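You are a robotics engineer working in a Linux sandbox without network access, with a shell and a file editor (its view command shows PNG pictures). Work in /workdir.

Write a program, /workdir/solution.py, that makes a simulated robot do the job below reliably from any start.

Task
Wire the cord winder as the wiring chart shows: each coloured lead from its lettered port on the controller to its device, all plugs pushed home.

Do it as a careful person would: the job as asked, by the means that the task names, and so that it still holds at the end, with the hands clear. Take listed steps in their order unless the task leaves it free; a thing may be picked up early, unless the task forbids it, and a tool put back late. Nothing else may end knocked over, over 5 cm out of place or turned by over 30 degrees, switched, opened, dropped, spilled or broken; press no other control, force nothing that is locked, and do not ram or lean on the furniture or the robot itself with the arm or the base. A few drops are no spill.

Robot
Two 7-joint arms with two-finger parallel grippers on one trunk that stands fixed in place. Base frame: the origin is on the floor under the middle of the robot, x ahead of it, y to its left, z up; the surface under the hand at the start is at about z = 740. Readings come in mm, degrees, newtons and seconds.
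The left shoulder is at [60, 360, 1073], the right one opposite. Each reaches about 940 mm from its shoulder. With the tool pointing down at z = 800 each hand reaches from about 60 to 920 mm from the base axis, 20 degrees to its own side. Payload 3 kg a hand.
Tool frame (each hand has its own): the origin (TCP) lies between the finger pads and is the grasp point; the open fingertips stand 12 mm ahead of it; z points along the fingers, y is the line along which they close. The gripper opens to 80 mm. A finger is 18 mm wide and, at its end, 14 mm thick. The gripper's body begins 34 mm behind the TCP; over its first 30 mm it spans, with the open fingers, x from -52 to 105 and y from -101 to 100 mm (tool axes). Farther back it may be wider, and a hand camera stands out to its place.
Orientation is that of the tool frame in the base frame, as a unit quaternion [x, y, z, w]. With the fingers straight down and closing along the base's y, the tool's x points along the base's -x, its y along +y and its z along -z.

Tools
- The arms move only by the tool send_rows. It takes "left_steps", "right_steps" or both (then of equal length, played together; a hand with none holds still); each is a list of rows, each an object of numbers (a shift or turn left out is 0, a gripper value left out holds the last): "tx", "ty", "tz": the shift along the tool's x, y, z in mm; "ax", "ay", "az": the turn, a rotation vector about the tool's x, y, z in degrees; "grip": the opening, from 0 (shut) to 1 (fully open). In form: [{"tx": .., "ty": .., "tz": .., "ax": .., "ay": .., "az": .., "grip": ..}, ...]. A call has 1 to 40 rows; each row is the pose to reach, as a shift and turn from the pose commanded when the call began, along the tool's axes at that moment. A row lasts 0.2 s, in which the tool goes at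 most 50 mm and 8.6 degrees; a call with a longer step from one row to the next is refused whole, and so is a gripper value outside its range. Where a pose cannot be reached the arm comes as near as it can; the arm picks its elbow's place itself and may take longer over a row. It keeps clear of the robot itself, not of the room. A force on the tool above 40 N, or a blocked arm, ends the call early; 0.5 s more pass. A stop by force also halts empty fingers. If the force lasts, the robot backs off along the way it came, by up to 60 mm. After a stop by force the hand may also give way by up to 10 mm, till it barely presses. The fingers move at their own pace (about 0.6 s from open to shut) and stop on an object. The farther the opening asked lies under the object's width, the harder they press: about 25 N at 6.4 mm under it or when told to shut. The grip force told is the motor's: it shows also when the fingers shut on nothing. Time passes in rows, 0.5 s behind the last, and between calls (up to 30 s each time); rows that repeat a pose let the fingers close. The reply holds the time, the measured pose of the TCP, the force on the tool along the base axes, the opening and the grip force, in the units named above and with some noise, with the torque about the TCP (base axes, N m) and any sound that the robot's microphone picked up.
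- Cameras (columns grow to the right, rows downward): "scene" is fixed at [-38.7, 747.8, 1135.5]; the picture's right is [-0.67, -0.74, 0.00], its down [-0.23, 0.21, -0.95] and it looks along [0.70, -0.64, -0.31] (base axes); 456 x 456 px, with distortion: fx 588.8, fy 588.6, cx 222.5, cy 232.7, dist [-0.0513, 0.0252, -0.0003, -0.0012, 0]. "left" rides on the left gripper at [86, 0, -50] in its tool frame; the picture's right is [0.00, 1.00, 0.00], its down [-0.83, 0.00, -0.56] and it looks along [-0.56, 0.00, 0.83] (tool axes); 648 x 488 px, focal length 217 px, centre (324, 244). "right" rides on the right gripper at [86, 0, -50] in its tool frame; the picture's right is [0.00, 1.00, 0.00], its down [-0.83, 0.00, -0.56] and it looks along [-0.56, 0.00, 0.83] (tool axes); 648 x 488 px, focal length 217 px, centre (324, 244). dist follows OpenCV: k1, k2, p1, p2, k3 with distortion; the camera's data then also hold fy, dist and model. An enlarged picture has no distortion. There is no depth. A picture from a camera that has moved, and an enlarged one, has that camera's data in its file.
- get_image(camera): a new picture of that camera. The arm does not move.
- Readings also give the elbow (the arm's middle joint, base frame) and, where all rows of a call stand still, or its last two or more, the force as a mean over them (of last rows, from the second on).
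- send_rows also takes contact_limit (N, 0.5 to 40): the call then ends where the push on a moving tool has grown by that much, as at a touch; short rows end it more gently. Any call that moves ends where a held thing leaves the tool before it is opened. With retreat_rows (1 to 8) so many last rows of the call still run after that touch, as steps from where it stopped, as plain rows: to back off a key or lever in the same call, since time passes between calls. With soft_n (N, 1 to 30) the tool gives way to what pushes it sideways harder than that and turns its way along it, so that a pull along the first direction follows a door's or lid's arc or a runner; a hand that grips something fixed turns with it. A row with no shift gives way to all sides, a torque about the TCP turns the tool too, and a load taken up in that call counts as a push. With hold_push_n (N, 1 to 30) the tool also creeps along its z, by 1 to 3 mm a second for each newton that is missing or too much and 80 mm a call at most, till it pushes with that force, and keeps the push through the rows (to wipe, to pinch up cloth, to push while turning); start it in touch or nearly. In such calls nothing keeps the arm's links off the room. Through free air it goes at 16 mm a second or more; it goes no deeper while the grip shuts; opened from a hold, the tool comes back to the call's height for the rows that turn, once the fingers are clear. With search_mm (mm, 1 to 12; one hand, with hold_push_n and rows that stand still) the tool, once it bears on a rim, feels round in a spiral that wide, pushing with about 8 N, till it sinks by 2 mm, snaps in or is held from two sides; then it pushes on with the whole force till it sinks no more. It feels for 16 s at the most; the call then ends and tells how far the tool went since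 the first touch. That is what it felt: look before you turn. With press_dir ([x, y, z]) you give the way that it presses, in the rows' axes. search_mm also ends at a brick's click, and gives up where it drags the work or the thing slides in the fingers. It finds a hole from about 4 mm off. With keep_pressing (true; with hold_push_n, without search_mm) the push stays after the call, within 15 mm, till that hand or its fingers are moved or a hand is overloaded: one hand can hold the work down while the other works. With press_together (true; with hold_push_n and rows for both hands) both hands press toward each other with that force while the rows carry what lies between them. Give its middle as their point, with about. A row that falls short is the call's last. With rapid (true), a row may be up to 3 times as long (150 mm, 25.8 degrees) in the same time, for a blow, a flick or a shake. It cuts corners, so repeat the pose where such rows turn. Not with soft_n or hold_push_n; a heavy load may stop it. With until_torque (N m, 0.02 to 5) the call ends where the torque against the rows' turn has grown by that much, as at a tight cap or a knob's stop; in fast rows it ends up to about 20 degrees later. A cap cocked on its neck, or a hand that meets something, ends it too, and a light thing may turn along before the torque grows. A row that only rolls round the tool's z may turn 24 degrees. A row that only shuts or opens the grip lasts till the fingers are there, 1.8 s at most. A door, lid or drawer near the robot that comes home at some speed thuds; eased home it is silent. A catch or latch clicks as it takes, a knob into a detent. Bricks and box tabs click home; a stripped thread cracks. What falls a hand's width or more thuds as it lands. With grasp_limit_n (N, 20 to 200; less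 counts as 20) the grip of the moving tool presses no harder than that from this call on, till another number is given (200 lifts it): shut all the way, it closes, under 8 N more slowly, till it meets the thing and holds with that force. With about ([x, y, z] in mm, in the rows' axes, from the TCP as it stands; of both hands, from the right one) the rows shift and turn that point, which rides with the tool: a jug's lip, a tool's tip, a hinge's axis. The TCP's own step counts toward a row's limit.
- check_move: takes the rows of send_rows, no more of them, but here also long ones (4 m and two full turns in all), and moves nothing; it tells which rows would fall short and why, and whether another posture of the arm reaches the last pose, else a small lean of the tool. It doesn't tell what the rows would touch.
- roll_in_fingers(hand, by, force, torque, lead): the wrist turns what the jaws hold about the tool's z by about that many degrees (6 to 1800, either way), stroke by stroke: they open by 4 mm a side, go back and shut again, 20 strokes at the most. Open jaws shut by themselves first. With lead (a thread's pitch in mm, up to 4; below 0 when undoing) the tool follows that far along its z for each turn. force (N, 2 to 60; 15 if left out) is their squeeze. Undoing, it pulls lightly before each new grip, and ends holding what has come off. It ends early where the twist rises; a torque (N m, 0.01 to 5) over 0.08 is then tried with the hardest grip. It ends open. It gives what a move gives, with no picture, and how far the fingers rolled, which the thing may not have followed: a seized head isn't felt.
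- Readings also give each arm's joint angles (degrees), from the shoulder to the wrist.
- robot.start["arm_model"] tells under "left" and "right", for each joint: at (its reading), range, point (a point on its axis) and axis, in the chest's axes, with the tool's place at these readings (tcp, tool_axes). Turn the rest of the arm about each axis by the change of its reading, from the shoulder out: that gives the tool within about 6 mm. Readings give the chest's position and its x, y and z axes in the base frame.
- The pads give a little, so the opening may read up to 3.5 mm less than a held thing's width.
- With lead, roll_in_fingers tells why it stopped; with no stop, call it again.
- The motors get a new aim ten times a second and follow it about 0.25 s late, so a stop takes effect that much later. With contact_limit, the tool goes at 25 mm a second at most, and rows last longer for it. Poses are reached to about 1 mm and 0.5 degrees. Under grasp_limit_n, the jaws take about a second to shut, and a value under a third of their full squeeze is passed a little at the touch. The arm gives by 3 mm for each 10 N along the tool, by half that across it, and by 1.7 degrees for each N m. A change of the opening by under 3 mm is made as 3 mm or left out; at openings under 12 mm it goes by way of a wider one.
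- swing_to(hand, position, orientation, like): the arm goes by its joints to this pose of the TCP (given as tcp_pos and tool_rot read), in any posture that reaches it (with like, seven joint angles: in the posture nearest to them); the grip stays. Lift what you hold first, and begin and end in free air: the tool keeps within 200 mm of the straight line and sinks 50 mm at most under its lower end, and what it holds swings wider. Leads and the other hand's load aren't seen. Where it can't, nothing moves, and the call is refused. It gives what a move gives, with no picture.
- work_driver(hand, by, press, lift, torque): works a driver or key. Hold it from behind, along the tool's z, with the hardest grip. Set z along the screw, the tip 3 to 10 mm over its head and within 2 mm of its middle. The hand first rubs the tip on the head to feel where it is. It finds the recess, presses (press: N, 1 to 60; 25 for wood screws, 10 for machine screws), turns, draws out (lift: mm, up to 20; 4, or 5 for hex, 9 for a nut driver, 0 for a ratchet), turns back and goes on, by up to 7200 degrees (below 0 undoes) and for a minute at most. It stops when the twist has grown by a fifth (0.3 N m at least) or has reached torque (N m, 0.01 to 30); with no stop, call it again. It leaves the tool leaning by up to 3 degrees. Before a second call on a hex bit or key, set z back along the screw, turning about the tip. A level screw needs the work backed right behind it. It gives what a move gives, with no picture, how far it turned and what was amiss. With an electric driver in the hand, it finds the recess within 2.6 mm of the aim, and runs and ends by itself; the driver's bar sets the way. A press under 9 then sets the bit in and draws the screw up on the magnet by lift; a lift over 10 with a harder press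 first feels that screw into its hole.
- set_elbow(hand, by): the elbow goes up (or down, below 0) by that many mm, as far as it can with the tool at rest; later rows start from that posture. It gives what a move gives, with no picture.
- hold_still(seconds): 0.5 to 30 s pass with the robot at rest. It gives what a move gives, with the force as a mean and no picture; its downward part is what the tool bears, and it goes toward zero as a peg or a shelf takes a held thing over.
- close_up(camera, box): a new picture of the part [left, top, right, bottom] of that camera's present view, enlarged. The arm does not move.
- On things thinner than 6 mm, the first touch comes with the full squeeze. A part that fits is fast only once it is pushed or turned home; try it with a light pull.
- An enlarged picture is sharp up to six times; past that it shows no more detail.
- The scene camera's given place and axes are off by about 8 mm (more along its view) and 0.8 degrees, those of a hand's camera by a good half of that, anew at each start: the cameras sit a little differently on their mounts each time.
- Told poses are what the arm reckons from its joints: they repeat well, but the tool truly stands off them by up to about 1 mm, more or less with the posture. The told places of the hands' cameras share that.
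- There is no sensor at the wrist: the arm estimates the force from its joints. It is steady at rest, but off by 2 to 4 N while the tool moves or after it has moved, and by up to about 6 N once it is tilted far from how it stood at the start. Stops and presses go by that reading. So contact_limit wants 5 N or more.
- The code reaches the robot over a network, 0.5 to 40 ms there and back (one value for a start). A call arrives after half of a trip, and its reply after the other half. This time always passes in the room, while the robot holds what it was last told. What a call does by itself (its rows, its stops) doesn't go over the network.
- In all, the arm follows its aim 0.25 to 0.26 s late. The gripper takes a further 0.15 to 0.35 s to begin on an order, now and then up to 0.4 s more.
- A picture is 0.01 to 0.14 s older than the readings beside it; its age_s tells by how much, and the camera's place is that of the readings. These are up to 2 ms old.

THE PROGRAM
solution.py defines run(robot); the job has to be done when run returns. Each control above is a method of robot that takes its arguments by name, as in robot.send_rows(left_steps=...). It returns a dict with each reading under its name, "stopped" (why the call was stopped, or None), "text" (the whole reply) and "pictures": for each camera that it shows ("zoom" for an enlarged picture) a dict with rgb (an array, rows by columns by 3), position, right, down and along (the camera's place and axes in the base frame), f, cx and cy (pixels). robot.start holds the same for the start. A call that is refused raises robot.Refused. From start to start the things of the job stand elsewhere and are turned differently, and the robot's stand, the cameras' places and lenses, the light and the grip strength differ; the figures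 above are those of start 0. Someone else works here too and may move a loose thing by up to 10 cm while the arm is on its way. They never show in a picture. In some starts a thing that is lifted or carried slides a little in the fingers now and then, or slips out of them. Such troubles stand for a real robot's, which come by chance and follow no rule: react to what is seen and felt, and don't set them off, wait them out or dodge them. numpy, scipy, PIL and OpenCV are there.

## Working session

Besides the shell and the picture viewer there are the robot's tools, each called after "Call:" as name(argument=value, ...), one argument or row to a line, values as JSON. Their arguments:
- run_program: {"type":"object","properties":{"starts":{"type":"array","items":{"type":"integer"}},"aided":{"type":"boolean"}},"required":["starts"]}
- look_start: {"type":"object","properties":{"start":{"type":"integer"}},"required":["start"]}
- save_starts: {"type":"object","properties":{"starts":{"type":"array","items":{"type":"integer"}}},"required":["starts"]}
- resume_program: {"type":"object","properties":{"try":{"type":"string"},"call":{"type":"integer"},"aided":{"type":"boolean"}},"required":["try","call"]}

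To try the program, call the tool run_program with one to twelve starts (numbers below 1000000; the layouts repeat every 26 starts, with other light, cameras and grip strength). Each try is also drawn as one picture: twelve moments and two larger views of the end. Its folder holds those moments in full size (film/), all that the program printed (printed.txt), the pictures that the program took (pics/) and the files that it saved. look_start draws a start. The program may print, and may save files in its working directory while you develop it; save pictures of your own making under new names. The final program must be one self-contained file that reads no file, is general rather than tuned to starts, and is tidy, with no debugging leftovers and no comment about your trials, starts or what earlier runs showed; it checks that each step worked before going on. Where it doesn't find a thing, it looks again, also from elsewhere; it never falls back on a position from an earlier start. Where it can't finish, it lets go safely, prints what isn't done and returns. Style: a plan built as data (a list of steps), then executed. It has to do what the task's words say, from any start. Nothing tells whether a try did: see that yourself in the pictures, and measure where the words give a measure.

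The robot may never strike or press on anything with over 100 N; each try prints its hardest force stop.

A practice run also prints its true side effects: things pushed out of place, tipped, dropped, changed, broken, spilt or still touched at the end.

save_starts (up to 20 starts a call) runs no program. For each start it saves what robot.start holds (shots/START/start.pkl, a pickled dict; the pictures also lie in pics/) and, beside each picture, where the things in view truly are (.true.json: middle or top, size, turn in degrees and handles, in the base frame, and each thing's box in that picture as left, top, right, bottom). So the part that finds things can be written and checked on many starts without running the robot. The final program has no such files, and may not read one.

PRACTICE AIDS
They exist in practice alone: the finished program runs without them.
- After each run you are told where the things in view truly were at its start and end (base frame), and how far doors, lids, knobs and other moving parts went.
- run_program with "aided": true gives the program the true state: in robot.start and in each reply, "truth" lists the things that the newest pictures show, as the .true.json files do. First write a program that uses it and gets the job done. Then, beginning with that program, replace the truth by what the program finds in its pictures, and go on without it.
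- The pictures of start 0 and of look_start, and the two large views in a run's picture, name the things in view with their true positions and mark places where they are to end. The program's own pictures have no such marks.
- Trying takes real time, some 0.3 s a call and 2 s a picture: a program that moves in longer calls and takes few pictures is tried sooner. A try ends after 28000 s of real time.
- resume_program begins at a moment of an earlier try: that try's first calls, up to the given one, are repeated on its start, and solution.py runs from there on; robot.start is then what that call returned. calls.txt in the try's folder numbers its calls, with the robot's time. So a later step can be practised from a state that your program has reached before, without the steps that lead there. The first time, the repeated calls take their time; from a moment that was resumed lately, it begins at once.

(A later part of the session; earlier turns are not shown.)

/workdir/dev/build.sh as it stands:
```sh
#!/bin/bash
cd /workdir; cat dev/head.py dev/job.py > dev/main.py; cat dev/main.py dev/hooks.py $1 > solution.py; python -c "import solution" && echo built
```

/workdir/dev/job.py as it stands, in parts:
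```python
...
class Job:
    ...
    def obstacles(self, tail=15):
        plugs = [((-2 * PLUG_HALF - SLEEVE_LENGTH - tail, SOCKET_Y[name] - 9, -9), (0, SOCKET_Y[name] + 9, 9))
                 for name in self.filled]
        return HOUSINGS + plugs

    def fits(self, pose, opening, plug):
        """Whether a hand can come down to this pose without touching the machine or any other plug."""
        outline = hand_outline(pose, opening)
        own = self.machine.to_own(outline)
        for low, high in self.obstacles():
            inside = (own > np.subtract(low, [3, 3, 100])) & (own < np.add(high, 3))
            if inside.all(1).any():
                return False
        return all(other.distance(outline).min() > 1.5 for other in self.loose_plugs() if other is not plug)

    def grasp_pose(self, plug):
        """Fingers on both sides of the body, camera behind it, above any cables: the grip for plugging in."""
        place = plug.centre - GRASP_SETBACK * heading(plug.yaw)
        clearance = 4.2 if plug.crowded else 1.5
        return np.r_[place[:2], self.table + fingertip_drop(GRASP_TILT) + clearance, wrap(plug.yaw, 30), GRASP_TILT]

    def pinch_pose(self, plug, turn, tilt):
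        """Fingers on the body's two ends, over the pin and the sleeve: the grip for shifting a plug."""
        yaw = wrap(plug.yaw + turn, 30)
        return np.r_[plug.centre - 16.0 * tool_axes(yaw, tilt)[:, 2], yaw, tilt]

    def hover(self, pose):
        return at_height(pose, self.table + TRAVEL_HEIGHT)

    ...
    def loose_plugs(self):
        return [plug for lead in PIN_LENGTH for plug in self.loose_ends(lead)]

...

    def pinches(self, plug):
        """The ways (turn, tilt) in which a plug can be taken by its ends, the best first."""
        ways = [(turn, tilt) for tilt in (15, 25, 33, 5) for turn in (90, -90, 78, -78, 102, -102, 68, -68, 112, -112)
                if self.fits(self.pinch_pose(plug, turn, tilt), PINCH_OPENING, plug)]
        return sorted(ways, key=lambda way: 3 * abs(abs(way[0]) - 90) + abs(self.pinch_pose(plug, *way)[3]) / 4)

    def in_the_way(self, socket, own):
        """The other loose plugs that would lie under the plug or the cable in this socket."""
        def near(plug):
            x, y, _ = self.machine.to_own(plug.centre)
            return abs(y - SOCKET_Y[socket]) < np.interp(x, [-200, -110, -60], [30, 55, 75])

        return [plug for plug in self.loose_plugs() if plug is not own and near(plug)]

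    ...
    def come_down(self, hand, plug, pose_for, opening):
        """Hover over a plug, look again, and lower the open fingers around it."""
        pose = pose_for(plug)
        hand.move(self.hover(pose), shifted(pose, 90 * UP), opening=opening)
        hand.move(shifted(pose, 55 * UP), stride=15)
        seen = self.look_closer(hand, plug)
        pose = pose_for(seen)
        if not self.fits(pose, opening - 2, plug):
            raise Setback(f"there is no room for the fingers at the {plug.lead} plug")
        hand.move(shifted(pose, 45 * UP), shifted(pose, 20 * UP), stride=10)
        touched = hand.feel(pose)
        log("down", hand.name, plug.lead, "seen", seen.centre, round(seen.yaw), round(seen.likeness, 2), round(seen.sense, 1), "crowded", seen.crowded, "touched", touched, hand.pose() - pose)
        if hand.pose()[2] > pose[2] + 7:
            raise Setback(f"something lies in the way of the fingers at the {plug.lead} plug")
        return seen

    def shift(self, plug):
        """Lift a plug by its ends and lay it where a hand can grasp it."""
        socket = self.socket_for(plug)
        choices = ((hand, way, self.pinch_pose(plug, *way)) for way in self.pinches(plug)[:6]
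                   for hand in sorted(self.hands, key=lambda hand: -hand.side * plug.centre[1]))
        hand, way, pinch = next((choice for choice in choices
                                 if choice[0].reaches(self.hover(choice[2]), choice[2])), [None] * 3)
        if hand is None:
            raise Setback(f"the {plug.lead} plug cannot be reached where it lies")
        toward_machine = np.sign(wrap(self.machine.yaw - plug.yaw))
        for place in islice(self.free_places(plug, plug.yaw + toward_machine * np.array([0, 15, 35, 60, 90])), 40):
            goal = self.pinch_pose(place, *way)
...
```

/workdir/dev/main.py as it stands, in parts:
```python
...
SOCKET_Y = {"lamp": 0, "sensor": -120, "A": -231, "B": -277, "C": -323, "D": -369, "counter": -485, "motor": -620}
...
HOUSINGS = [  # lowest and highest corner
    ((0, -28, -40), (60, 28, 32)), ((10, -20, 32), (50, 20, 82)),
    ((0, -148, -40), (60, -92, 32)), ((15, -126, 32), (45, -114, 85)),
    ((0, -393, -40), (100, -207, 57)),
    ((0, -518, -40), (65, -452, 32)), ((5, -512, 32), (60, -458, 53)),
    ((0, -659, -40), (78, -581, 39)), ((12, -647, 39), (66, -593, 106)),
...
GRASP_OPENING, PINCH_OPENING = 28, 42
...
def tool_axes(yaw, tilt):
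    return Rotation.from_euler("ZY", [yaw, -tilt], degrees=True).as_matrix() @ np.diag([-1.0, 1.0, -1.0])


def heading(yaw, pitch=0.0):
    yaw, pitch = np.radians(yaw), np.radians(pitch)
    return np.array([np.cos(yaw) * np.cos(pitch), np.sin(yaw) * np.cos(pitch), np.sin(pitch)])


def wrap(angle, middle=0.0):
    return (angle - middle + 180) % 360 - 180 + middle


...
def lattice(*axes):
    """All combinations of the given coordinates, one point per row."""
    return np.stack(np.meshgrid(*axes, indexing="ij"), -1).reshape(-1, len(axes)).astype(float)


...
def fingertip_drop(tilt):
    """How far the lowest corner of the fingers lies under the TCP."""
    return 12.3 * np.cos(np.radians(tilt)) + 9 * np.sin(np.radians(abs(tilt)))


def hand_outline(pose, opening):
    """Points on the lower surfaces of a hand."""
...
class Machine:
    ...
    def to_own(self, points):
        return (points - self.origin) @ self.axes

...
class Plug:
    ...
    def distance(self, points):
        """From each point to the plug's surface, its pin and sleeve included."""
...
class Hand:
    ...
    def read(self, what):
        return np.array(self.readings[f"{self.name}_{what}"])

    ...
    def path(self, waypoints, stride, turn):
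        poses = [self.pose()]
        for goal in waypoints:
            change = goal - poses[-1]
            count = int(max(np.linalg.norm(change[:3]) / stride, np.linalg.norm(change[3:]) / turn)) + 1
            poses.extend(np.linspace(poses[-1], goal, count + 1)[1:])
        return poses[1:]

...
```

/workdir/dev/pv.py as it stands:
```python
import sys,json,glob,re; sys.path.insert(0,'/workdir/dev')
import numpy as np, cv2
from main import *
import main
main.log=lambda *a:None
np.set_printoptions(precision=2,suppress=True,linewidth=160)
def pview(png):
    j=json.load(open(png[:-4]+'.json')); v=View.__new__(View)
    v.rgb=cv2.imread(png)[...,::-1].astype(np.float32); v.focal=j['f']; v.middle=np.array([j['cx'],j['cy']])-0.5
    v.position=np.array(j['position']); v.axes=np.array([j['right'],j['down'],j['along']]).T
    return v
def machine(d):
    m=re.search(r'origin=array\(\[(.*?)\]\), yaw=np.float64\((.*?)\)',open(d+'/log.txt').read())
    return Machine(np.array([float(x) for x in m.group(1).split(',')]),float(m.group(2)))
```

Call:
run_program(
  starts=[19,20,21,22,23,24,25],
  aided=true,
)

```text
start 19: the program ran to its end; ended at 646 s after 418 calls; force stops 0; side effects: none; picture: runs/021_start19/film.png
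truly, at the start (base frame, mm): red lead middle [685.0, -49.0, 743.0]; red plug middle [680.0, 228.0, 748.0], turned -2.0 degrees; red plug middle [688.0, -327.0, 747.0], turned -180.0 degrees; blue lead middle [616.0, -141.0, 743.0]; blue plug middle [615.0, 147.0, 747.0], turned 1.0 degrees; blue plug middle [616.0, -429.0, 747.0], turned 4.0 degrees; yellow lead middle [677.0, 66.0, 743.0]; yellow plug middle [723.0, 340.0, 747.0], turned -10.0 degrees; yellow plug middle [673.0, -208.0, 747.0], turned -167.0 degrees; white lead middle [545.0, -20.0, 743.0]; white plug middle [551.0, 268.0, 747.0], turned 0.0 degrees; white plug middle [539.0, -308.0, 747.0], turned 174.0 degrees
truly, at the end (base frame, mm): red lead middle [635.0, -178.0, 764.0]; red plug middle [722.0, -83.0, 780.0], turned 93.0 degrees; red plug middle [722.0, -380.0, 780.0], turned -90.0 degrees; blue lead middle [600.0, -131.0, 758.0]; blue plug middle [732.0, -37.0, 780.0], turned -92.0 degrees; blue plug middle [732.0, -245.0, 780.0], turned 90.0 degrees; yellow lead middle [627.0, 68.0, 758.0]; yellow plug middle [722.0, 240.0, 780.0], turned -90.0 degrees; yellow plug middle [722.0, 9.0, 780.0], turned -91.0 degrees; white lead middle [588.0, -13.0, 758.0]; white plug middle [732.0, 120.0, 780.0], turned -88.0 degrees; white plug middle [732.0, -129.0, 780.0], turned -97.0 degrees; red bobbin middle [627.0, -679.0, 766.0], turned -90.0 degrees; red bobbin middle [707.0, -679.0, 766.0], turned -90.0 degrees
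All eight plugs are home.

start 20: the program ran to its end; ended at 602 s after 385 calls; force stops 0; side effects: none; picture: runs/021_start20/film.png
truly, at the start (base frame, mm): red lead middle [719.0, -58.0, 744.0]; red plug middle [617.0, 182.0, 747.0], turned 54.0 degrees; red plug middle [743.0, -332.0, 747.0], turned -178.0 degrees; blue lead middle [612.0, -79.0, 743.0]; blue plug middle [572.0, 206.0, 747.0], turned 3.0 degrees; blue plug middle [648.0, -365.0, 747.0], turned -173.0 degrees; yellow lead middle [708.0, 57.0, 743.0]; yellow plug middle [715.0, 334.0, 747.0], turned 179.0 degrees; yellow plug middle [703.0, -221.0, 747.0], turned -1.0 degrees; white lead middle [586.0, 34.0, 743.0]; white plug middle [584.0, 322.0, 747.0], turned 4.0 degrees; white plug middle [588.0, -254.0, 747.0], turned 10.0 degrees
truly, at the end (base frame, mm): red lead middle [668.0, -138.0, 759.0]; red plug middle [772.0, -33.0, 780.0], turned -89.0 degrees; red plug middle [772.0, -330.0, 780.0], turned -90.0 degrees; blue lead middle [635.0, -77.0, 757.0]; blue plug middle [782.0, 13.0, 780.0], turned -90.0 degrees; blue plug middle [782.0, -195.0, 780.0], turned -90.0 degrees; yellow lead middle [664.0, 118.0, 761.0]; yellow plug middle [772.0, 290.0, 780.0], turned 99.0 degrees; yellow plug middle [772.0, 59.0, 780.0], turned 114.0 degrees; white lead middle [640.0, 42.0, 757.0]; white plug middle [782.0, 170.0, 780.0], turned -86.0 degrees; white plug middle [782.0, -79.0, 780.0], turned -94.0 degrees; red bobbin middle [677.0, -629.0, 766.0], turned -90.0 degrees; red bobbin middle [757.0, -629.0, 766.0], turned -90.0 degrees; wiring chart middle [1039.0, -132.0, 873.0], turned -101.0 degrees; white bobbin middle [757.0, -697.0, 766.0], turned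 -90.0 degrees
All eight plugs are home.

start 21: the program ran to its end; ended at 582 s after 367 calls; force stops 0; side effects: none; picture: runs/021_start21/film.png
truly, at the start (base frame, mm): red lead middle [654.0, 64.0, 744.0]; red plug middle [656.0, 341.0, 747.0], turned -6.0 degrees; red plug middle [631.0, -211.0, 748.0], turned 171.0 degrees; blue lead middle [646.0, -33.0, 744.0]; blue plug middle [641.0, 249.0, 747.0], turned 3.0 degrees; blue plug middle [641.0, -318.0, 747.0], turned -180.0 degrees; yellow lead middle [581.0, 105.0, 743.0]; yellow plug middle [584.0, 383.0, 747.0], turned 179.0 degrees; yellow plug middle [580.0, -173.0, 747.0], turned 0.0 degrees; white lead middle [489.0, 67.0, 743.0]; white plug middle [486.0, 355.0, 747.0], turned 2.0 degrees; white plug middle [491.0, -221.0, 747.0], turned 175.0 degrees
truly, at the end (base frame, mm): red lead middle [585.0, -81.0, 769.0]; red plug middle [672.0, 17.0, 780.0], turned -90.0 degrees; red plug middle [672.0, -280.0, 780.0], turned 90.0 degrees; blue lead middle [572.0, -89.0, 754.0]; blue plug middle [682.0, 63.0, 780.0], turned 91.0 degrees; blue plug middle [682.0, -145.0, 780.0], turned 91.0 degrees; yellow lead middle [578.0, 158.0, 760.0]; yellow plug middle [672.0, 340.0, 780.0], turned -91.0 degrees; yellow plug middle [672.0, 109.0, 780.0], turned 92.0 degrees; white lead middle [540.0, 85.0, 757.0]; white plug middle [682.0, 220.0, 780.0], turned -89.0 degrees; white plug middle [682.0, -29.0, 780.0], turned -93.0 degrees; red bobbin middle [577.0, -579.0, 766.0], turned -90.0 degrees; red bobbin middle [657.0, -579.0, 766.0], turned -90.0 degrees; gold bobbin middle [577.0, -647.0, 766.0], turned -90.0 degrees
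All eight plugs are home.

start 22: the program ran to its end; ended at 659 s after 407 calls; force stops 0; side effects: none; picture: runs/021_start22/film.png
truly, at the start (base frame, mm): red lead middle [684.0, -30.0, 743.0]; red plug middle [678.0, 248.0, 747.0], turned 2.0 degrees; red plug middle [689.0, -307.0, 747.0], turned -179.0 degrees; blue lead middle [645.0, 51.0, 743.0]; blue plug middle [698.0, 332.0, 747.0], turned -5.0 degrees; blue plug middle [589.0, -230.0, 747.0], turned -12.0 degrees; yellow lead middle [644.0, 33.0, 744.0]; yellow plug middle [646.0, 309.0, 747.0], turned -1.0 degrees; yellow plug middle [650.0, -243.0, 747.0], turned 179.0 degrees; white lead middle [547.0, 31.0, 743.0]; white plug middle [542.0, 319.0, 747.0], turned 2.0 degrees; white plug middle [551.0, -257.0, 747.0], turned 176.0 degrees
truly, at the end (base frame, mm): red lead middle [619.0, -87.0, 759.0]; red plug middle [722.0, 17.0, 780.0], turned -89.0 degrees; red plug middle [722.0, -280.0, 780.0], turned -91.0 degrees; blue lead middle [602.0, 0.0, 758.0]; blue plug middle [732.0, 63.0, 780.0], turned -47.0 degrees; blue plug middle [732.0, -145.0, 780.0], turned -90.0 degrees; yellow lead middle [610.0, 172.0, 763.0]; yellow plug middle [722.0, 340.0, 780.0], turned 90.0 degrees; yellow plug middle [722.0, 109.0, 780.0], turned 93.0 degrees; white lead middle [593.0, 83.0, 757.0]; white plug middle [732.0, 220.0, 780.0], turned -85.0 degrees; white plug middle [732.0, -29.0, 780.0], turned 91.0 degrees; red bobbin middle [627.0, -579.0, 766.0], turned -90.0 degrees; red bobbin middle [707.0, -579.0, 766.0], turned -90.0 degrees; wiring chart middle [1027.0, -75.0, 873.0], turned -83.0 degrees
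connect A - there is no room for the fingers at the yellow plug
All eight plugs are home.

start 23: the program ran to its end; ended at 676 s after 428 calls; force stops 0; side effects: none; picture: runs/021_start23/film.png
truly, at the start (base frame, mm): red lead middle [665.0, -65.0, 744.0]; red plug middle [675.0, 207.0, 747.0], turned 0.0 degrees; red plug middle [675.0, -339.0, 747.0], turned 172.0 degrees; blue lead middle [602.0, -18.0, 743.0]; blue plug middle [604.0, 270.0, 747.0], turned 2.0 degrees; blue plug middle [599.0, -306.0, 747.0], turned 1.0 degrees; yellow lead middle [686.0, 16.0, 743.0]; yellow plug middle [698.0, 289.0, 747.0], turned -3.0 degrees; yellow plug middle [653.0, -253.0, 747.0], turned 177.0 degrees; white lead middle [547.0, 62.0, 743.0]; white plug middle [563.0, 350.0, 747.0], turned -2.0 degrees; white plug middle [529.0, -225.0, 747.0], turned 171.0 degrees
truly, at the end (base frame, mm): red lead middle [613.0, -147.0, 756.0]; red plug middle [722.0, -33.0, 780.0], turned 25.0 degrees; red plug middle [722.0, -330.0, 780.0], turned 90.0 degrees; blue lead middle [625.0, -54.0, 756.0]; blue plug middle [732.0, 13.0, 780.0], turned -93.0 degrees; blue plug middle [732.0, -195.0, 780.0], turned 90.0 degrees; yellow lead middle [624.0, 125.0, 760.0]; yellow plug middle [722.0, 290.0, 780.0], turned -88.0 degrees; yellow plug middle [722.0, 59.0, 780.0], turned -90.0 degrees; white lead middle [598.0, 69.0, 762.0]; white plug middle [732.0, 170.0, 780.0], turned -88.0 degrees; white plug middle [732.0, -79.0, 780.0], turned -98.0 degrees; red bobbin middle [627.0, -629.0, 766.0], turned -90.0 degrees; red bobbin middle [707.0, -629.0, 766.0], turned -90.0 degrees; white bobbin middle [707.0, -697.0, 766.0], turned -90.0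 degrees
connect A - there is no room for the fingers at the yellow plug
connect A - there is no room for the fingers at the yellow plug
connect A - there is no room for the fingers at the yellow plug
connect A - there is no room for the fingers at the yellow plug
All eight plugs are home.

start 24: the program ran to its end; ended at 597 s after 381 calls; force stops 0; side effects: none; picture: runs/021_start24/film.png
truly, at the start (base frame, mm): red lead middle [673.0, -146.0, 743.0]; red plug middle [688.0, 131.0, 747.0], turned -3.0 degrees; red plug middle [658.0, -424.0, 747.0], turned 176.0 degrees; blue lead middle [556.0, -117.0, 743.0]; blue plug middle [528.0, 169.0, 748.0], turned 8.0 degrees; blue plug middle [583.0, -404.0, 748.0], turned -179.0 degrees; yellow lead middle [710.0, -41.0, 743.0]; yellow plug middle [714.0, 237.0, 747.0], turned 7.0 degrees; yellow plug middle [708.0, -318.0, 747.0], turned 1.0 degrees; white lead middle [549.0, -93.0, 744.0]; white plug middle [566.0, 194.0, 747.0], turned 176.0 degrees; white plug middle [540.0, -381.0, 747.0], turned -2.0 degrees
truly, at the end (base frame, mm): red lead middle [634.0, -186.0, 759.0]; red plug middle [722.0, -83.0, 780.0], turned -93.0 degrees; red plug middle [722.0, -380.0, 780.0], turned -89.0 degrees; blue lead middle [604.0, -124.0, 759.0]; blue plug middle [732.0, -37.0, 780.0], turned -94.0 degrees; blue plug middle [732.0, -245.0, 780.0], turned 90.0 degrees; yellow lead middle [661.0, 56.0, 764.0]; yellow plug middle [722.0, 240.0, 780.0], turned 90.0 degrees; yellow plug middle [722.0, 9.0, 780.0], turned 91.0 degrees; white lead middle [599.0, -27.0, 759.0]; white plug middle [732.0, 120.0, 780.0], turned 90.0 degrees; white plug middle [732.0, -129.0, 780.0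], turned 91.0 degrees; red bobbin middle [627.0, -679.0, 766.0], turned -90.0 degrees; red bobbin middle [707.0, -679.0, 766.0], turned -90.0 degrees
All eight plugs are home.

start 25: the program ran to its end; ended at 613 s after 419 calls; force stops 0; side effects: none; picture: runs/021_start25/film.png
truly, at the start (base frame, mm): red lead middle [650.0, -191.0, 746.0]; red plug middle [684.0, 74.0, 747.0], turned 0.0 degrees; red plug middle [665.0, -462.0, 747.0], turned -180.0 degrees; blue lead middle [651.0, -27.0, 744.0]; blue plug middle [562.0, 237.0, 747.0], turned 39.0 degrees; blue plug middle [630.0, -307.0, 748.0], turned 159.0 degrees; yellow lead middle [630.0, 66.0, 744.0]; yellow plug middle [658.0, 342.0, 747.0], turned 175.0 degrees; yellow plug middle [603.0, -209.0, 747.0], turned 0.0 degrees; white lead middle [617.0, -133.0, 743.0]; white plug middle [602.0, 154.0, 747.0], turned 10.0 degrees; white plug middle [626.0, -421.0, 747.0], turned -177.0 degrees
truly, at the end (base frame, mm): red lead middle [603.0, -195.0, 749.0]; red plug middle [681.0, 57.0, 748.0], turned 166.0 degrees; red plug middle [672.0, -380.0, 780.0], turned 91.0 degrees; blue lead middle [618.0, -103.0, 755.0]; blue plug middle [682.0, -37.0, 780.0], turned -91.0 degrees; blue plug middle [682.0, -245.0, 780.0], turned 90.0 degrees; yellow lead middle [559.0, 84.0, 757.0]; yellow plug middle [672.0, 240.0, 780.0], turned -90.0 degrees; yellow plug middle [672.0, 9.0, 780.0], turned 98.0 degrees; white lead middle [574.0, -57.0, 764.0]; white plug middle [682.0, 120.0, 780.0], turned 90.0 degrees; white plug middle [682.0, -129.0, 780.0], turned -89.0 degrees; red bobbin middle [577.0, -679.0, 766.0], turned -90.0 degrees; red bobbin middle [657.0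, -679.0, 766.0], turned -90.0 degrees; wiring chart middle [936.0, -25.0, 873.0], turned -107.0 degrees
connect A - the red plug cannot be reached where it lies
connect A - the red plug cannot be reached where it lies
connect C - the red plug cannot be reached where it lies
connect C - the red plug cannot be reached where it lies
connect C - the red plug cannot be reached where it lies
connect C - the red plug cannot be reached where it lies
connect sensor - the red plug cannot be reached where it lies
connect sensor - the red plug cannot be reached where it lies
connect C - the red plug cannot be reached where it lies
connect C - the red plug cannot be reached where it lies
connect C - the red plug cannot be reached where it lies
connect C - the red plug cannot be reached where it lies
inspect C - the red plug cannot be reached where it lies
inspect C - the red plug cannot be reached where it lies
inspect C - the red plug cannot be reached where it lies
inspect C - the red plug cannot be reached where it lies
Not done: no plug is home in C
```

```bash
cd /workdir; grep -v "drive\|^gap\|^enter\|^aim\|^pushed" runs/021_start25/log.txt | sed -n '3,16p' | cut -c1-200; echo; grep -h "MISS\|FALSE\|^short" runs/021_start*/log.txt | cut -c1-100 | head -20; grep -c "MISS\|FALSE" runs/021_start*/log.txt; echo; grep -v "drive\|^gap\|^enter\|^aim\|^pushed" runs/021_start23/log.txt | sed -n '3,9p' | cut -c1-200; ls runs/021_start25/pics | grep png | sed -n '12,17p'; ls runs/021_start23/pics | grep png | sed -n '12,17p'
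```

```text
== A yellow [ 604.2 -208.9  747.5] -93 0.9 1.3 None of 8 t 54.9 ['red']
== C red [684.7  72.5 747.5] 90 0.94 1.5 None of 8 t 54.9 []
SETBACK connect A the red plug cannot be reached where it lies
== A yellow [ 604.2 -209.   747.5] -93 0.91 1.3 None of 8 t 54.9 ['red']
== C red [684.8  72.5 747.5] 90 0.94 1.5 None of 8 t 54.9 []
SETBACK connect A the red plug cannot be reached where it lies
== A yellow [ 604.2 -209.   747.5] -93 0.91 1.3 None of 8 t 54.9 []
shift yellow [ 604.2 -209.   747.5] -93 to [ 560.9 -209.   747.5] -78 (90, 15)
down right yellow seen [ 602.3 -210.1  747.5] -91 0.99 1.7 crowded True touched False [ 0.2  0.4 -0.7 -0.2 -0.2]
pinch width 29.0
== A yellow [ 561.  -209.2  747.5] -81 0.91 1.2 right of 8 t 87.0 []
   cables beside 0.000 at ends 0.000
down right yellow seen [ 560.4 -211.   747.5] -81 0.75 1.3 crowded False touched False [-0.  -0.1 -0.3  0.   0.2]
grasp width 13.5 35.3

runs/021_start19/log.txt:0
runs/021_start20/log.txt:0
runs/021_start21/log.txt:0
runs/021_start22/log.txt:0
runs/021_start23/log.txt:0
runs/021_start24/log.txt:0
runs/021_start25/log.txt:0

== A yellow [ 654.  -252.   747.8] -92 0.98 1.6 None of 8 t 55.6 []
shift yellow [ 654.  -252.   747.8] -92 to [ 563.1 -252.1  747.8] -77 (90, 15)
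down right yellow seen [ 653.3 -252.2  747.8] -92 0.99 1.7 crowded True touched False [-1.  -0.1 -0.6 -0.1  0.1]
pinch width 29.1
== A yellow [ 563.3 -252.6  747.8] -81 0.98 1.7 right of 8 t 83.5 []
   cables beside 0.000 at ends 0.000
SETBACK connect A there is no room for the fingers at the yellow plug
024_left.png
025_right.png
042_left.png
043_right.png
044_left.png
045_right.png
025_left.png
026_right.png
041_left.png
042_right.png
048_zoom.png
060_left.png
```

```bash
cd /workdir; python - <<'EOF'
import cv2,numpy as np
a=cv2.imread('runs/021_start25/pics/042_left.png')[::-1,::-1]; b=cv2.imread('runs/021_start23/pics/061_right.png')[::-1,::-1]
a=cv2.resize(a[110:354,300:624],None,fx=2,fy=2,interpolation=cv2.INTER_CUBIC)
cv2.imwrite('dev/g.png',np.hstack([a,b]))
EOF
grep -v "drive\|^gap\|^enter\|^aim\|^pushed" runs/021_start23/log.txt | sed -n '10,26p' | cut -c1-150
```

```text
== A yellow [ 563.3 -252.7  747.8] -81 0.98 1.7 right of 8 t 102.8 []
   cables beside 0.000 at ends 0.000
SETBACK connect A there is no room for the fingers at the yellow plug
== A yellow [ 563.3 -252.3  747.8] -81 0.98 1.6 right of 8 t 122.2 []
   cables beside 0.000 at ends 0.000
SETBACK connect A there is no room for the fingers at the yellow plug
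== A yellow [ 563.3 -252.6  747.8] -81 0.98 1.6 right of 8 t 141.3 []
   cables beside 0.000 at ends 0.000
SETBACK connect A there is no room for the fingers at the yellow plug
== C red [678.8 206.6 747.8] 89 0.97 1.3 None of 8 t 160.3 []
shift red [678.8 206.6 747.8] 89 to [591.9 176.5 747.8] 89 (-90, 15)
down left red seen [676.8 206.9 747.8] 89 0.99 1.7 crowded True touched False [-0.2  0.  -0.3  0.1  0.2]
pinch width 29.1
== C red [593.  177.9 747.8] 86 0.96 1.3 left of 8 t 188.8 []
   cables beside 0.000 at ends 0.000
down left red seen [591.3 178.4 747.8] 86 0.77 1.2 crowded True touched False [-0.3  0.3  0.4  0.3 -0.2]
grasp width 13.3 38.8
```

View /workdir/dev/g.png

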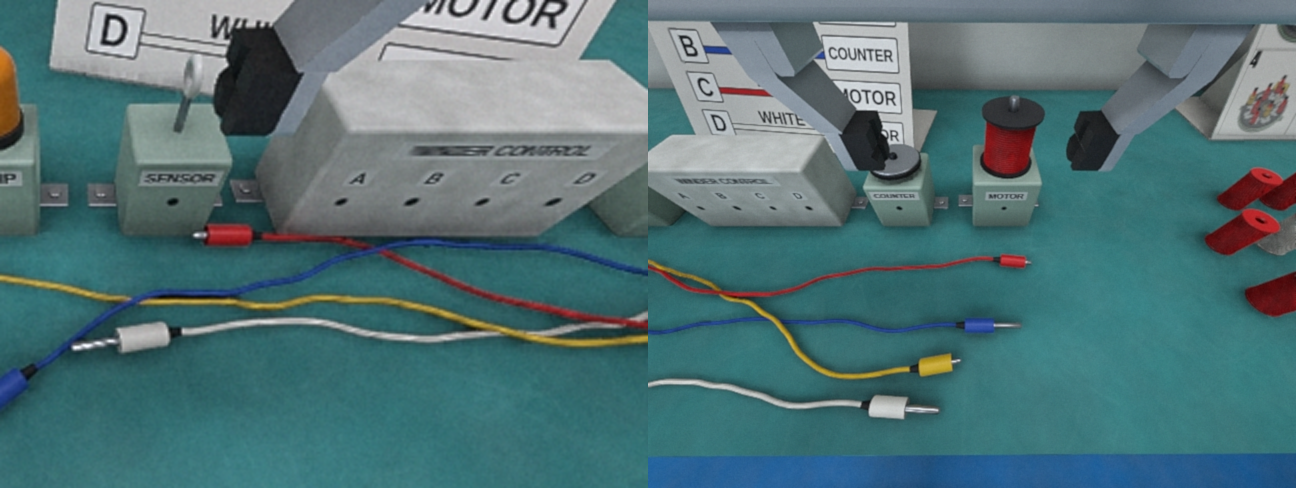

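```bash
cd /workdir; cat > dev/pinchfit.py <<'EOF'
import sys; sys.path.insert(0,'/workdir/dev')
from pv import *
def clearance(pts):
    best=1e9
    for lo,hi in HOUSINGS:
        lo=np.array(lo,float)-[0,0,100]; hi=np.array(hi,float)
        d=np.max(np.maximum(lo-pts,pts-hi),axis=1); best=min(best,d.min())
    return best
def pose(c,yaw,turn,tilt,off):
    y=wrap(yaw+turn,30); return np.r_[c+tool_axes(y,tilt)@[off,0,-16],y,tilt]
for name,c,yaw in (('s25',[-2.7,-167.5,-32.5],90),('s25b',[-6.4,-183,-32.5],76),('flat',[-7.5,-300,-32.5],90),('motor',[-7.5,-620,-32.5],90),('lamp',[-7.5,0,-32.5],90),('gap',[5,-60,-32.5],90),('gap2',[0,-550,-32.5],-90)):
    c=np.array(c,float); res=[]
    for op in (42,38):
      for tilt in (15,25,33):
        for turn in (90,80,71,100,109):
          for off in (0,3,6):
            t=-turn*np.sign(yaw)
            res.append((round(clearance(hand_outline(pose(c,yaw,t,tilt,off),op)),1),op,tilt,turn,off))
    res.sort(reverse=True); print(name,[tuple(map(float,r)) for r in res[:6]])
EOF
python dev/pinchfit.py
```

```text
s25 [(5.4, 38.0, 33.0, 80.0, 6.0), (3.8, 42.0, 33.0, 80.0, 6.0), (2.9, 42.0, 33.0, 80.0, 3.0), (2.9, 38.0, 33.0, 80.0, 3.0), (2.4, 42.0, 33.0, 90.0, 6.0), (2.4, 38.0, 33.0, 90.0, 6.0)]
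s25b [(2.6, 42.0, 33.0, 71.0, 6.0), (2.6, 38.0, 33.0, 71.0, 6.0), (2.5, 38.0, 25.0, 71.0, 6.0), (2.3, 42.0, 25.0, 71.0, 6.0), (2.3, 38.0, 33.0, 90.0, 6.0), (2.0, 42.0, 33.0, 80.0, 6.0)]
flat [(1.6, 42.0, 33.0, 90.0, 6.0), (1.6, 38.0, 33.0, 90.0, 6.0), (-0.9, 42.0, 33.0, 90.0, 3.0), (-0.9, 38.0, 33.0, 90.0, 3.0), (-2.1, 42.0, 33.0, 100.0, 6.0), (-2.1, 42.0, 33.0, 80.0, 6.0)]
motor [(4.6, 42.0, 33.0, 90.0, 3.0), (4.6, 38.0, 33.0, 90.0, 3.0), (3.9, 42.0, 33.0, 90.0, 6.0), (3.9, 38.0, 33.0, 90.0, 6.0), (2.3, 42.0, 25.0, 90.0, 6.0), (2.3, 38.0, 25.0, 90.0, 6.0)]
lamp [(7.2, 42.0, 33.0, 90.0, 6.0), (7.2, 38.0, 33.0, 90.0, 6.0), (4.6, 42.0, 33.0, 90.0, 3.0), (4.6, 38.0, 33.0, 90.0, 3.0), (2.7, 38.0, 33.0, 100.0, 6.0), (2.7, 38.0, 33.0, 80.0, 6.0)]
gap [(-1.0, 38.0, 33.0, 90.0, 6.0), (-1.0, 38.0, 33.0, 90.0, 3.0), (-1.0, 38.0, 33.0, 90.0, 0.0), (-1.0, 38.0, 25.0, 90.0, 6.0), (-1.0, 38.0, 25.0, 90.0, 3.0), (-1.0, 38.0, 25.0, 90.0, 0.0)]
gap2 [(-0.3, 42.0, 33.0, 90.0, 6.0), (-0.3, 38.0, 33.0, 90.0, 6.0), (-1.0, 42.0, 25.0, 90.0, 6.0), (-1.0, 38.0, 25.0, 90.0, 6.0), (-1.1, 38.0, 33.0, 80.0, 3.0), (-1.2, 38.0, 33.0, 80.0, 6.0)]
```

```bash
cd /workdir; cat > dev/cover.py <<'EOF'
import sys; sys.path.insert(0,'/workdir/dev')
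from pv import *
def boxes(filled):
    b=HOUSINGS+[((-55,SOCKET_Y[n]-9,-9),(0,SOCKET_Y[n]+9,9)) for n in filled]
    b=np.array(b,float); b[:,0,2]-=100; return b
def clear(pts,b): return np.maximum(b[:,None,0]-pts,pts-b[:,None,1]).max(-1).min()
def pinch(c,yaw,turn,tilt,off):
    y=wrap(yaw+turn,30); return hand_outline(np.r_[c+tool_axes(y,tilt)@[off,0,-16],y,tilt],42),y
def side(c,yaw,turn,tilt,back,op):
    y=wrap(yaw+turn,30); p=c-back*heading(yaw); return hand_outline(np.r_[p[:2],-40+fingertip_drop(tilt)+2,y,tilt],op),y
fam={'grasp':[lambda c,y:side(c,y,0,25,7,28)],
 'pinch':[lambda c,y,a=a,t=t:pinch(c,y,a,t,0) for t in (15,25,33) for a in (90,-90,80,-80,100,-100,71,-71,109,-109)],
 'offset':[lambda c,y,a=a,t=t,o=o:pinch(c,y,a,t,o) for t in (25,33,38) for o in (3,6) for a in (90,-90,80,-80,100,-100,71,-71,109,-109) if not (t==38 and o==6)],
 'steep':[lambda c,y,a=a,t=t,b=b:side(c,y,a,t,b*(1 if abs(a)<90 else -1),30) for t in (25,40,55) for a in (0,180) for b in (7,13)],
 'skewside':[lambda c,y,a=a,t=t,b=b:side(c,y,a,t,b*(1 if abs(a)<90 else -1),44) for t in (25,40,55) for a in (30,-30,150,-150) for b in (0,7)],
 'tail':[lambda c,y,a=a,t=t:side(c,y,a,t,28,26) for t in (25,40,55) for a in (0,25,-25,50,-50,180,155,-155,130,-130)],
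}
rng=np.random.default_rng(0)
for filled,ys in (([],(-680,60)),(['A','C'],(-300,-255)),(['A','B','C'],(-400,-340))):
    b=boxes(filled); n=0; got={k:0 for k in fam}; left=[]
    while n<250:
        c=np.array([rng.uniform(-110,-8),rng.uniform(*ys),-32.5]); yaw=rng.uniform(-120,120)
        pts=c+np.outer([-35,-15,0,15,25],heading(yaw))
        if clear(pts,boxes([]))<6: continue
        n+=1
        for k,fs in fam.items():
            if any((lambda r: abs(r[1])<125 and clear(r[0],b)>1.5)(f(c,yaw)) for f in fs): got[k]+=1; break
        else: left.append((round(c[0]),round(c[1]),round(yaw)))
    print(filled,got,'left',len(left),left[:14])
EOF
time python dev/cover.py
```

```text
[] {'grasp': 105, 'pinch': 137, 'offset': 2, 'steep': 3, 'skewside': 2, 'tail': 1} left 0 []
['A', 'C'] {'grasp': 57, 'pinch': 76, 'offset': 11, 'steep': 7, 'skewside': 6, 'tail': 27} left 66 [(-17, -282, 77), (-32, -285, 86), (-46, -289, -70), (-46, -278, -75), (-38, -280, 72), (-25, -266, -62), (-14, -275, 101), (-24, -283, 75), (-38, -269, 64), (-46, -297, 65), (-34, -276, 77), (-40, -283, 99), (-26, -262, -94), (-23, -287, -56)]
['A', 'B', 'C'] {'grasp': 84, 'pinch': 115, 'offset': 8, 'steep': 6, 'skewside': 10, 'tail': 9} left 18 [(-28, -355, -49), (-11, -355, -92), (-37, -355, -27), (-34, -343, -107), (-19, -352, -87), (-34, -370, -33), (-16, -357, -102), (-10, -373, 84), (-38, -364, -81), (-32, -364, -44), (-26, -358, -57), (-24, -365, -89), (-15, -361, 93), (-16, -369, -102)]
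real	0m12.106s
user	0m11.477s
sys	0m0.110s
```

```bash
cd /workdir; python - <<'EOF'
s=open('dev/job.py').read()
old=s[s.index('    def fits('):s.index('    def grasp_pose(')]
new='''    def room(self, pose, opening, plug):
        """How far a hand that comes down to this pose stays off the machine and the other plugs."""
        outline = hand_outline(pose, opening)
        own = self.machine.to_own(outline)
        gaps = [np.maximum((low - own)[:, :2].max(1), (own - high).max(1)).min() for low, high in self.obstacles()]
        return min(gaps + [other.distance(outline).min() + 1.5 for other in self.loose_plugs() if other is not plug])

    def fits(self, pose, opening, plug):
        return self.room(pose, opening, plug) > 3

'''
s=s.replace(old,new)
old=s[s.index('    def pinch_pose('):s.index('    def hover(')]
new='''    def pinch_pose(self, plug, turn, tilt, offset):
        """Fingers on the body's two ends, over the pin and the sleeve: the grip for shifting a plug."""
        yaw = wrap(plug.yaw + turn, 30)
        return np.r_[plug.centre + tool_axes(yaw, tilt) @ [offset, 0, -16], yaw, tilt]

'''
s=s.replace(old,new)
old=s[s.index('    def pinches('):s.index('    def in_the_way(')]
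new='''    def pinches(self, plug):
        """The ways (turn, tilt, offset) in which a plug can be taken by its ends, the best first."""
        costs = {}
        for side, skew, tilt, offset in lattice([-90, 90], [0, -10, 10, -19, 19], [5, 15, 25, 33], [0, 3, 6]):
            pose = self.pinch_pose(plug, side + skew, tilt, offset)
            room = self.room(pose, PINCH_OPENING, plug)
            if room > 1.2:
                costs[side + skew, tilt, offset] = (3 * abs(skew) + abs(tilt - 15) + 6 * offset + abs(pose[3]) / 4
                                                    - 20 * min(room, 4.5))
        return sorted(costs, key=costs.get)

'''
s=s.replace(old,new)
s=s.replace('''        if not self.fits(pose, opening - 2, plug):
''','''        if self.room(pose, opening, plug) < -0.5:
''')
s=s.replace('''self.pinches(plug)[:6]''','''self.pinches(plug)[:12]''')
open('dev/job.py','w').write(s)
EOF
dev/build.sh; grep -v "drive\|^gap\|^enter\|^aim\|^pushed" runs/021_start22/log.txt | sed -n '3,12p' | cut -c1-150;  grep -v "drive\|^gap\|^enter\|^aim\|^pushed" runs/021_start23/log.txt | grep "^==\|^shift" | sed -n '8,30p' | cut -c1-150
```

```text
built
== A yellow [ 651.1 -242.7  747.6] -91 0.98 1.7 None of 8 t 56.0 []
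shift yellow [ 651.1 -242.7  747.6] -91 to [ 613.7 -272.7  747.6] -76 (90, 15)
down right yellow seen [ 649.8 -243.5  747.6] -90 0.99 1.7 crowded True touched False [ 0.5 -0.5  0.6 -0.1  0.4]
pinch width 29.2
== A yellow [ 617.3 -273.   747.6] -80 0.98 1.7 right of 8 t 83.0 []
   cables beside 0.000 at ends 0.000
SETBACK connect A there is no room for the fingers at the yellow plug
== A yellow [ 617.2 -272.9  747.6] -80 0.98 1.7 right of 8 t 101.9 []
   cables beside 0.000 at ends 0.000
down right yellow seen [ 615.9 -273.8  747.6] -78 0.7 0.8 crowded False touched False [ 0.5  0.1  0.2  0.2 -0.1]
shift red [678.8 206.6 747.8] 89 to [591.9 176.5 747.8] 89 (-90, 15)
== C red [593.  177.9 747.8] 86 0.96 1.3 left of 8 t 188.8 []
== B blue [605.1 259.8 747.8] 89 0.99 1.6 left of 7 t 245.1 []
== D white [ 531.2 -214.6  747.8] -94 0.91 0.8 right of 6 t 305.3 []
== sensor white [563.5 332.8 747.8] 86 0.92 1.0 left of 5 t 361.8 []
== lamp yellow [696.5 274.4 747.8] 83 0.98 1.7 None of 4 t 416.1 []
shift yellow [696.5 274.4 747.8] 83 to [616.8 284.3 747.8] 83 (-90, 15)
== lamp yellow [619.  284.  747.8] 84 0.99 1.7 left of 4 t 443.4 []
== counter blue [ 613.2 -289.5  747.8] -92 0.99 1.7 right of 3 t 488.2 ['yellow']
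== A yellow [ 560.2 -203.8  747.8] -100 0.95 1.6 right of 3 t 488.2 []
== counter blue [ 612.3 -289.5  747.8] -91 0.99 1.7 right of 3 t 546.0 []
== motor red [ 672.7 -308.4  747.8] -71 0.99 1.7 None of 2 t 600.1 []
shift red [ 672.7 -308.4  747.8] -71 to [ 617.1 -328.4  747.8] -71 (90, 15)
== motor red [ 617.9 -328.8  747.8] -72 0.98 1.7 right of 1 t 627.7 []
```

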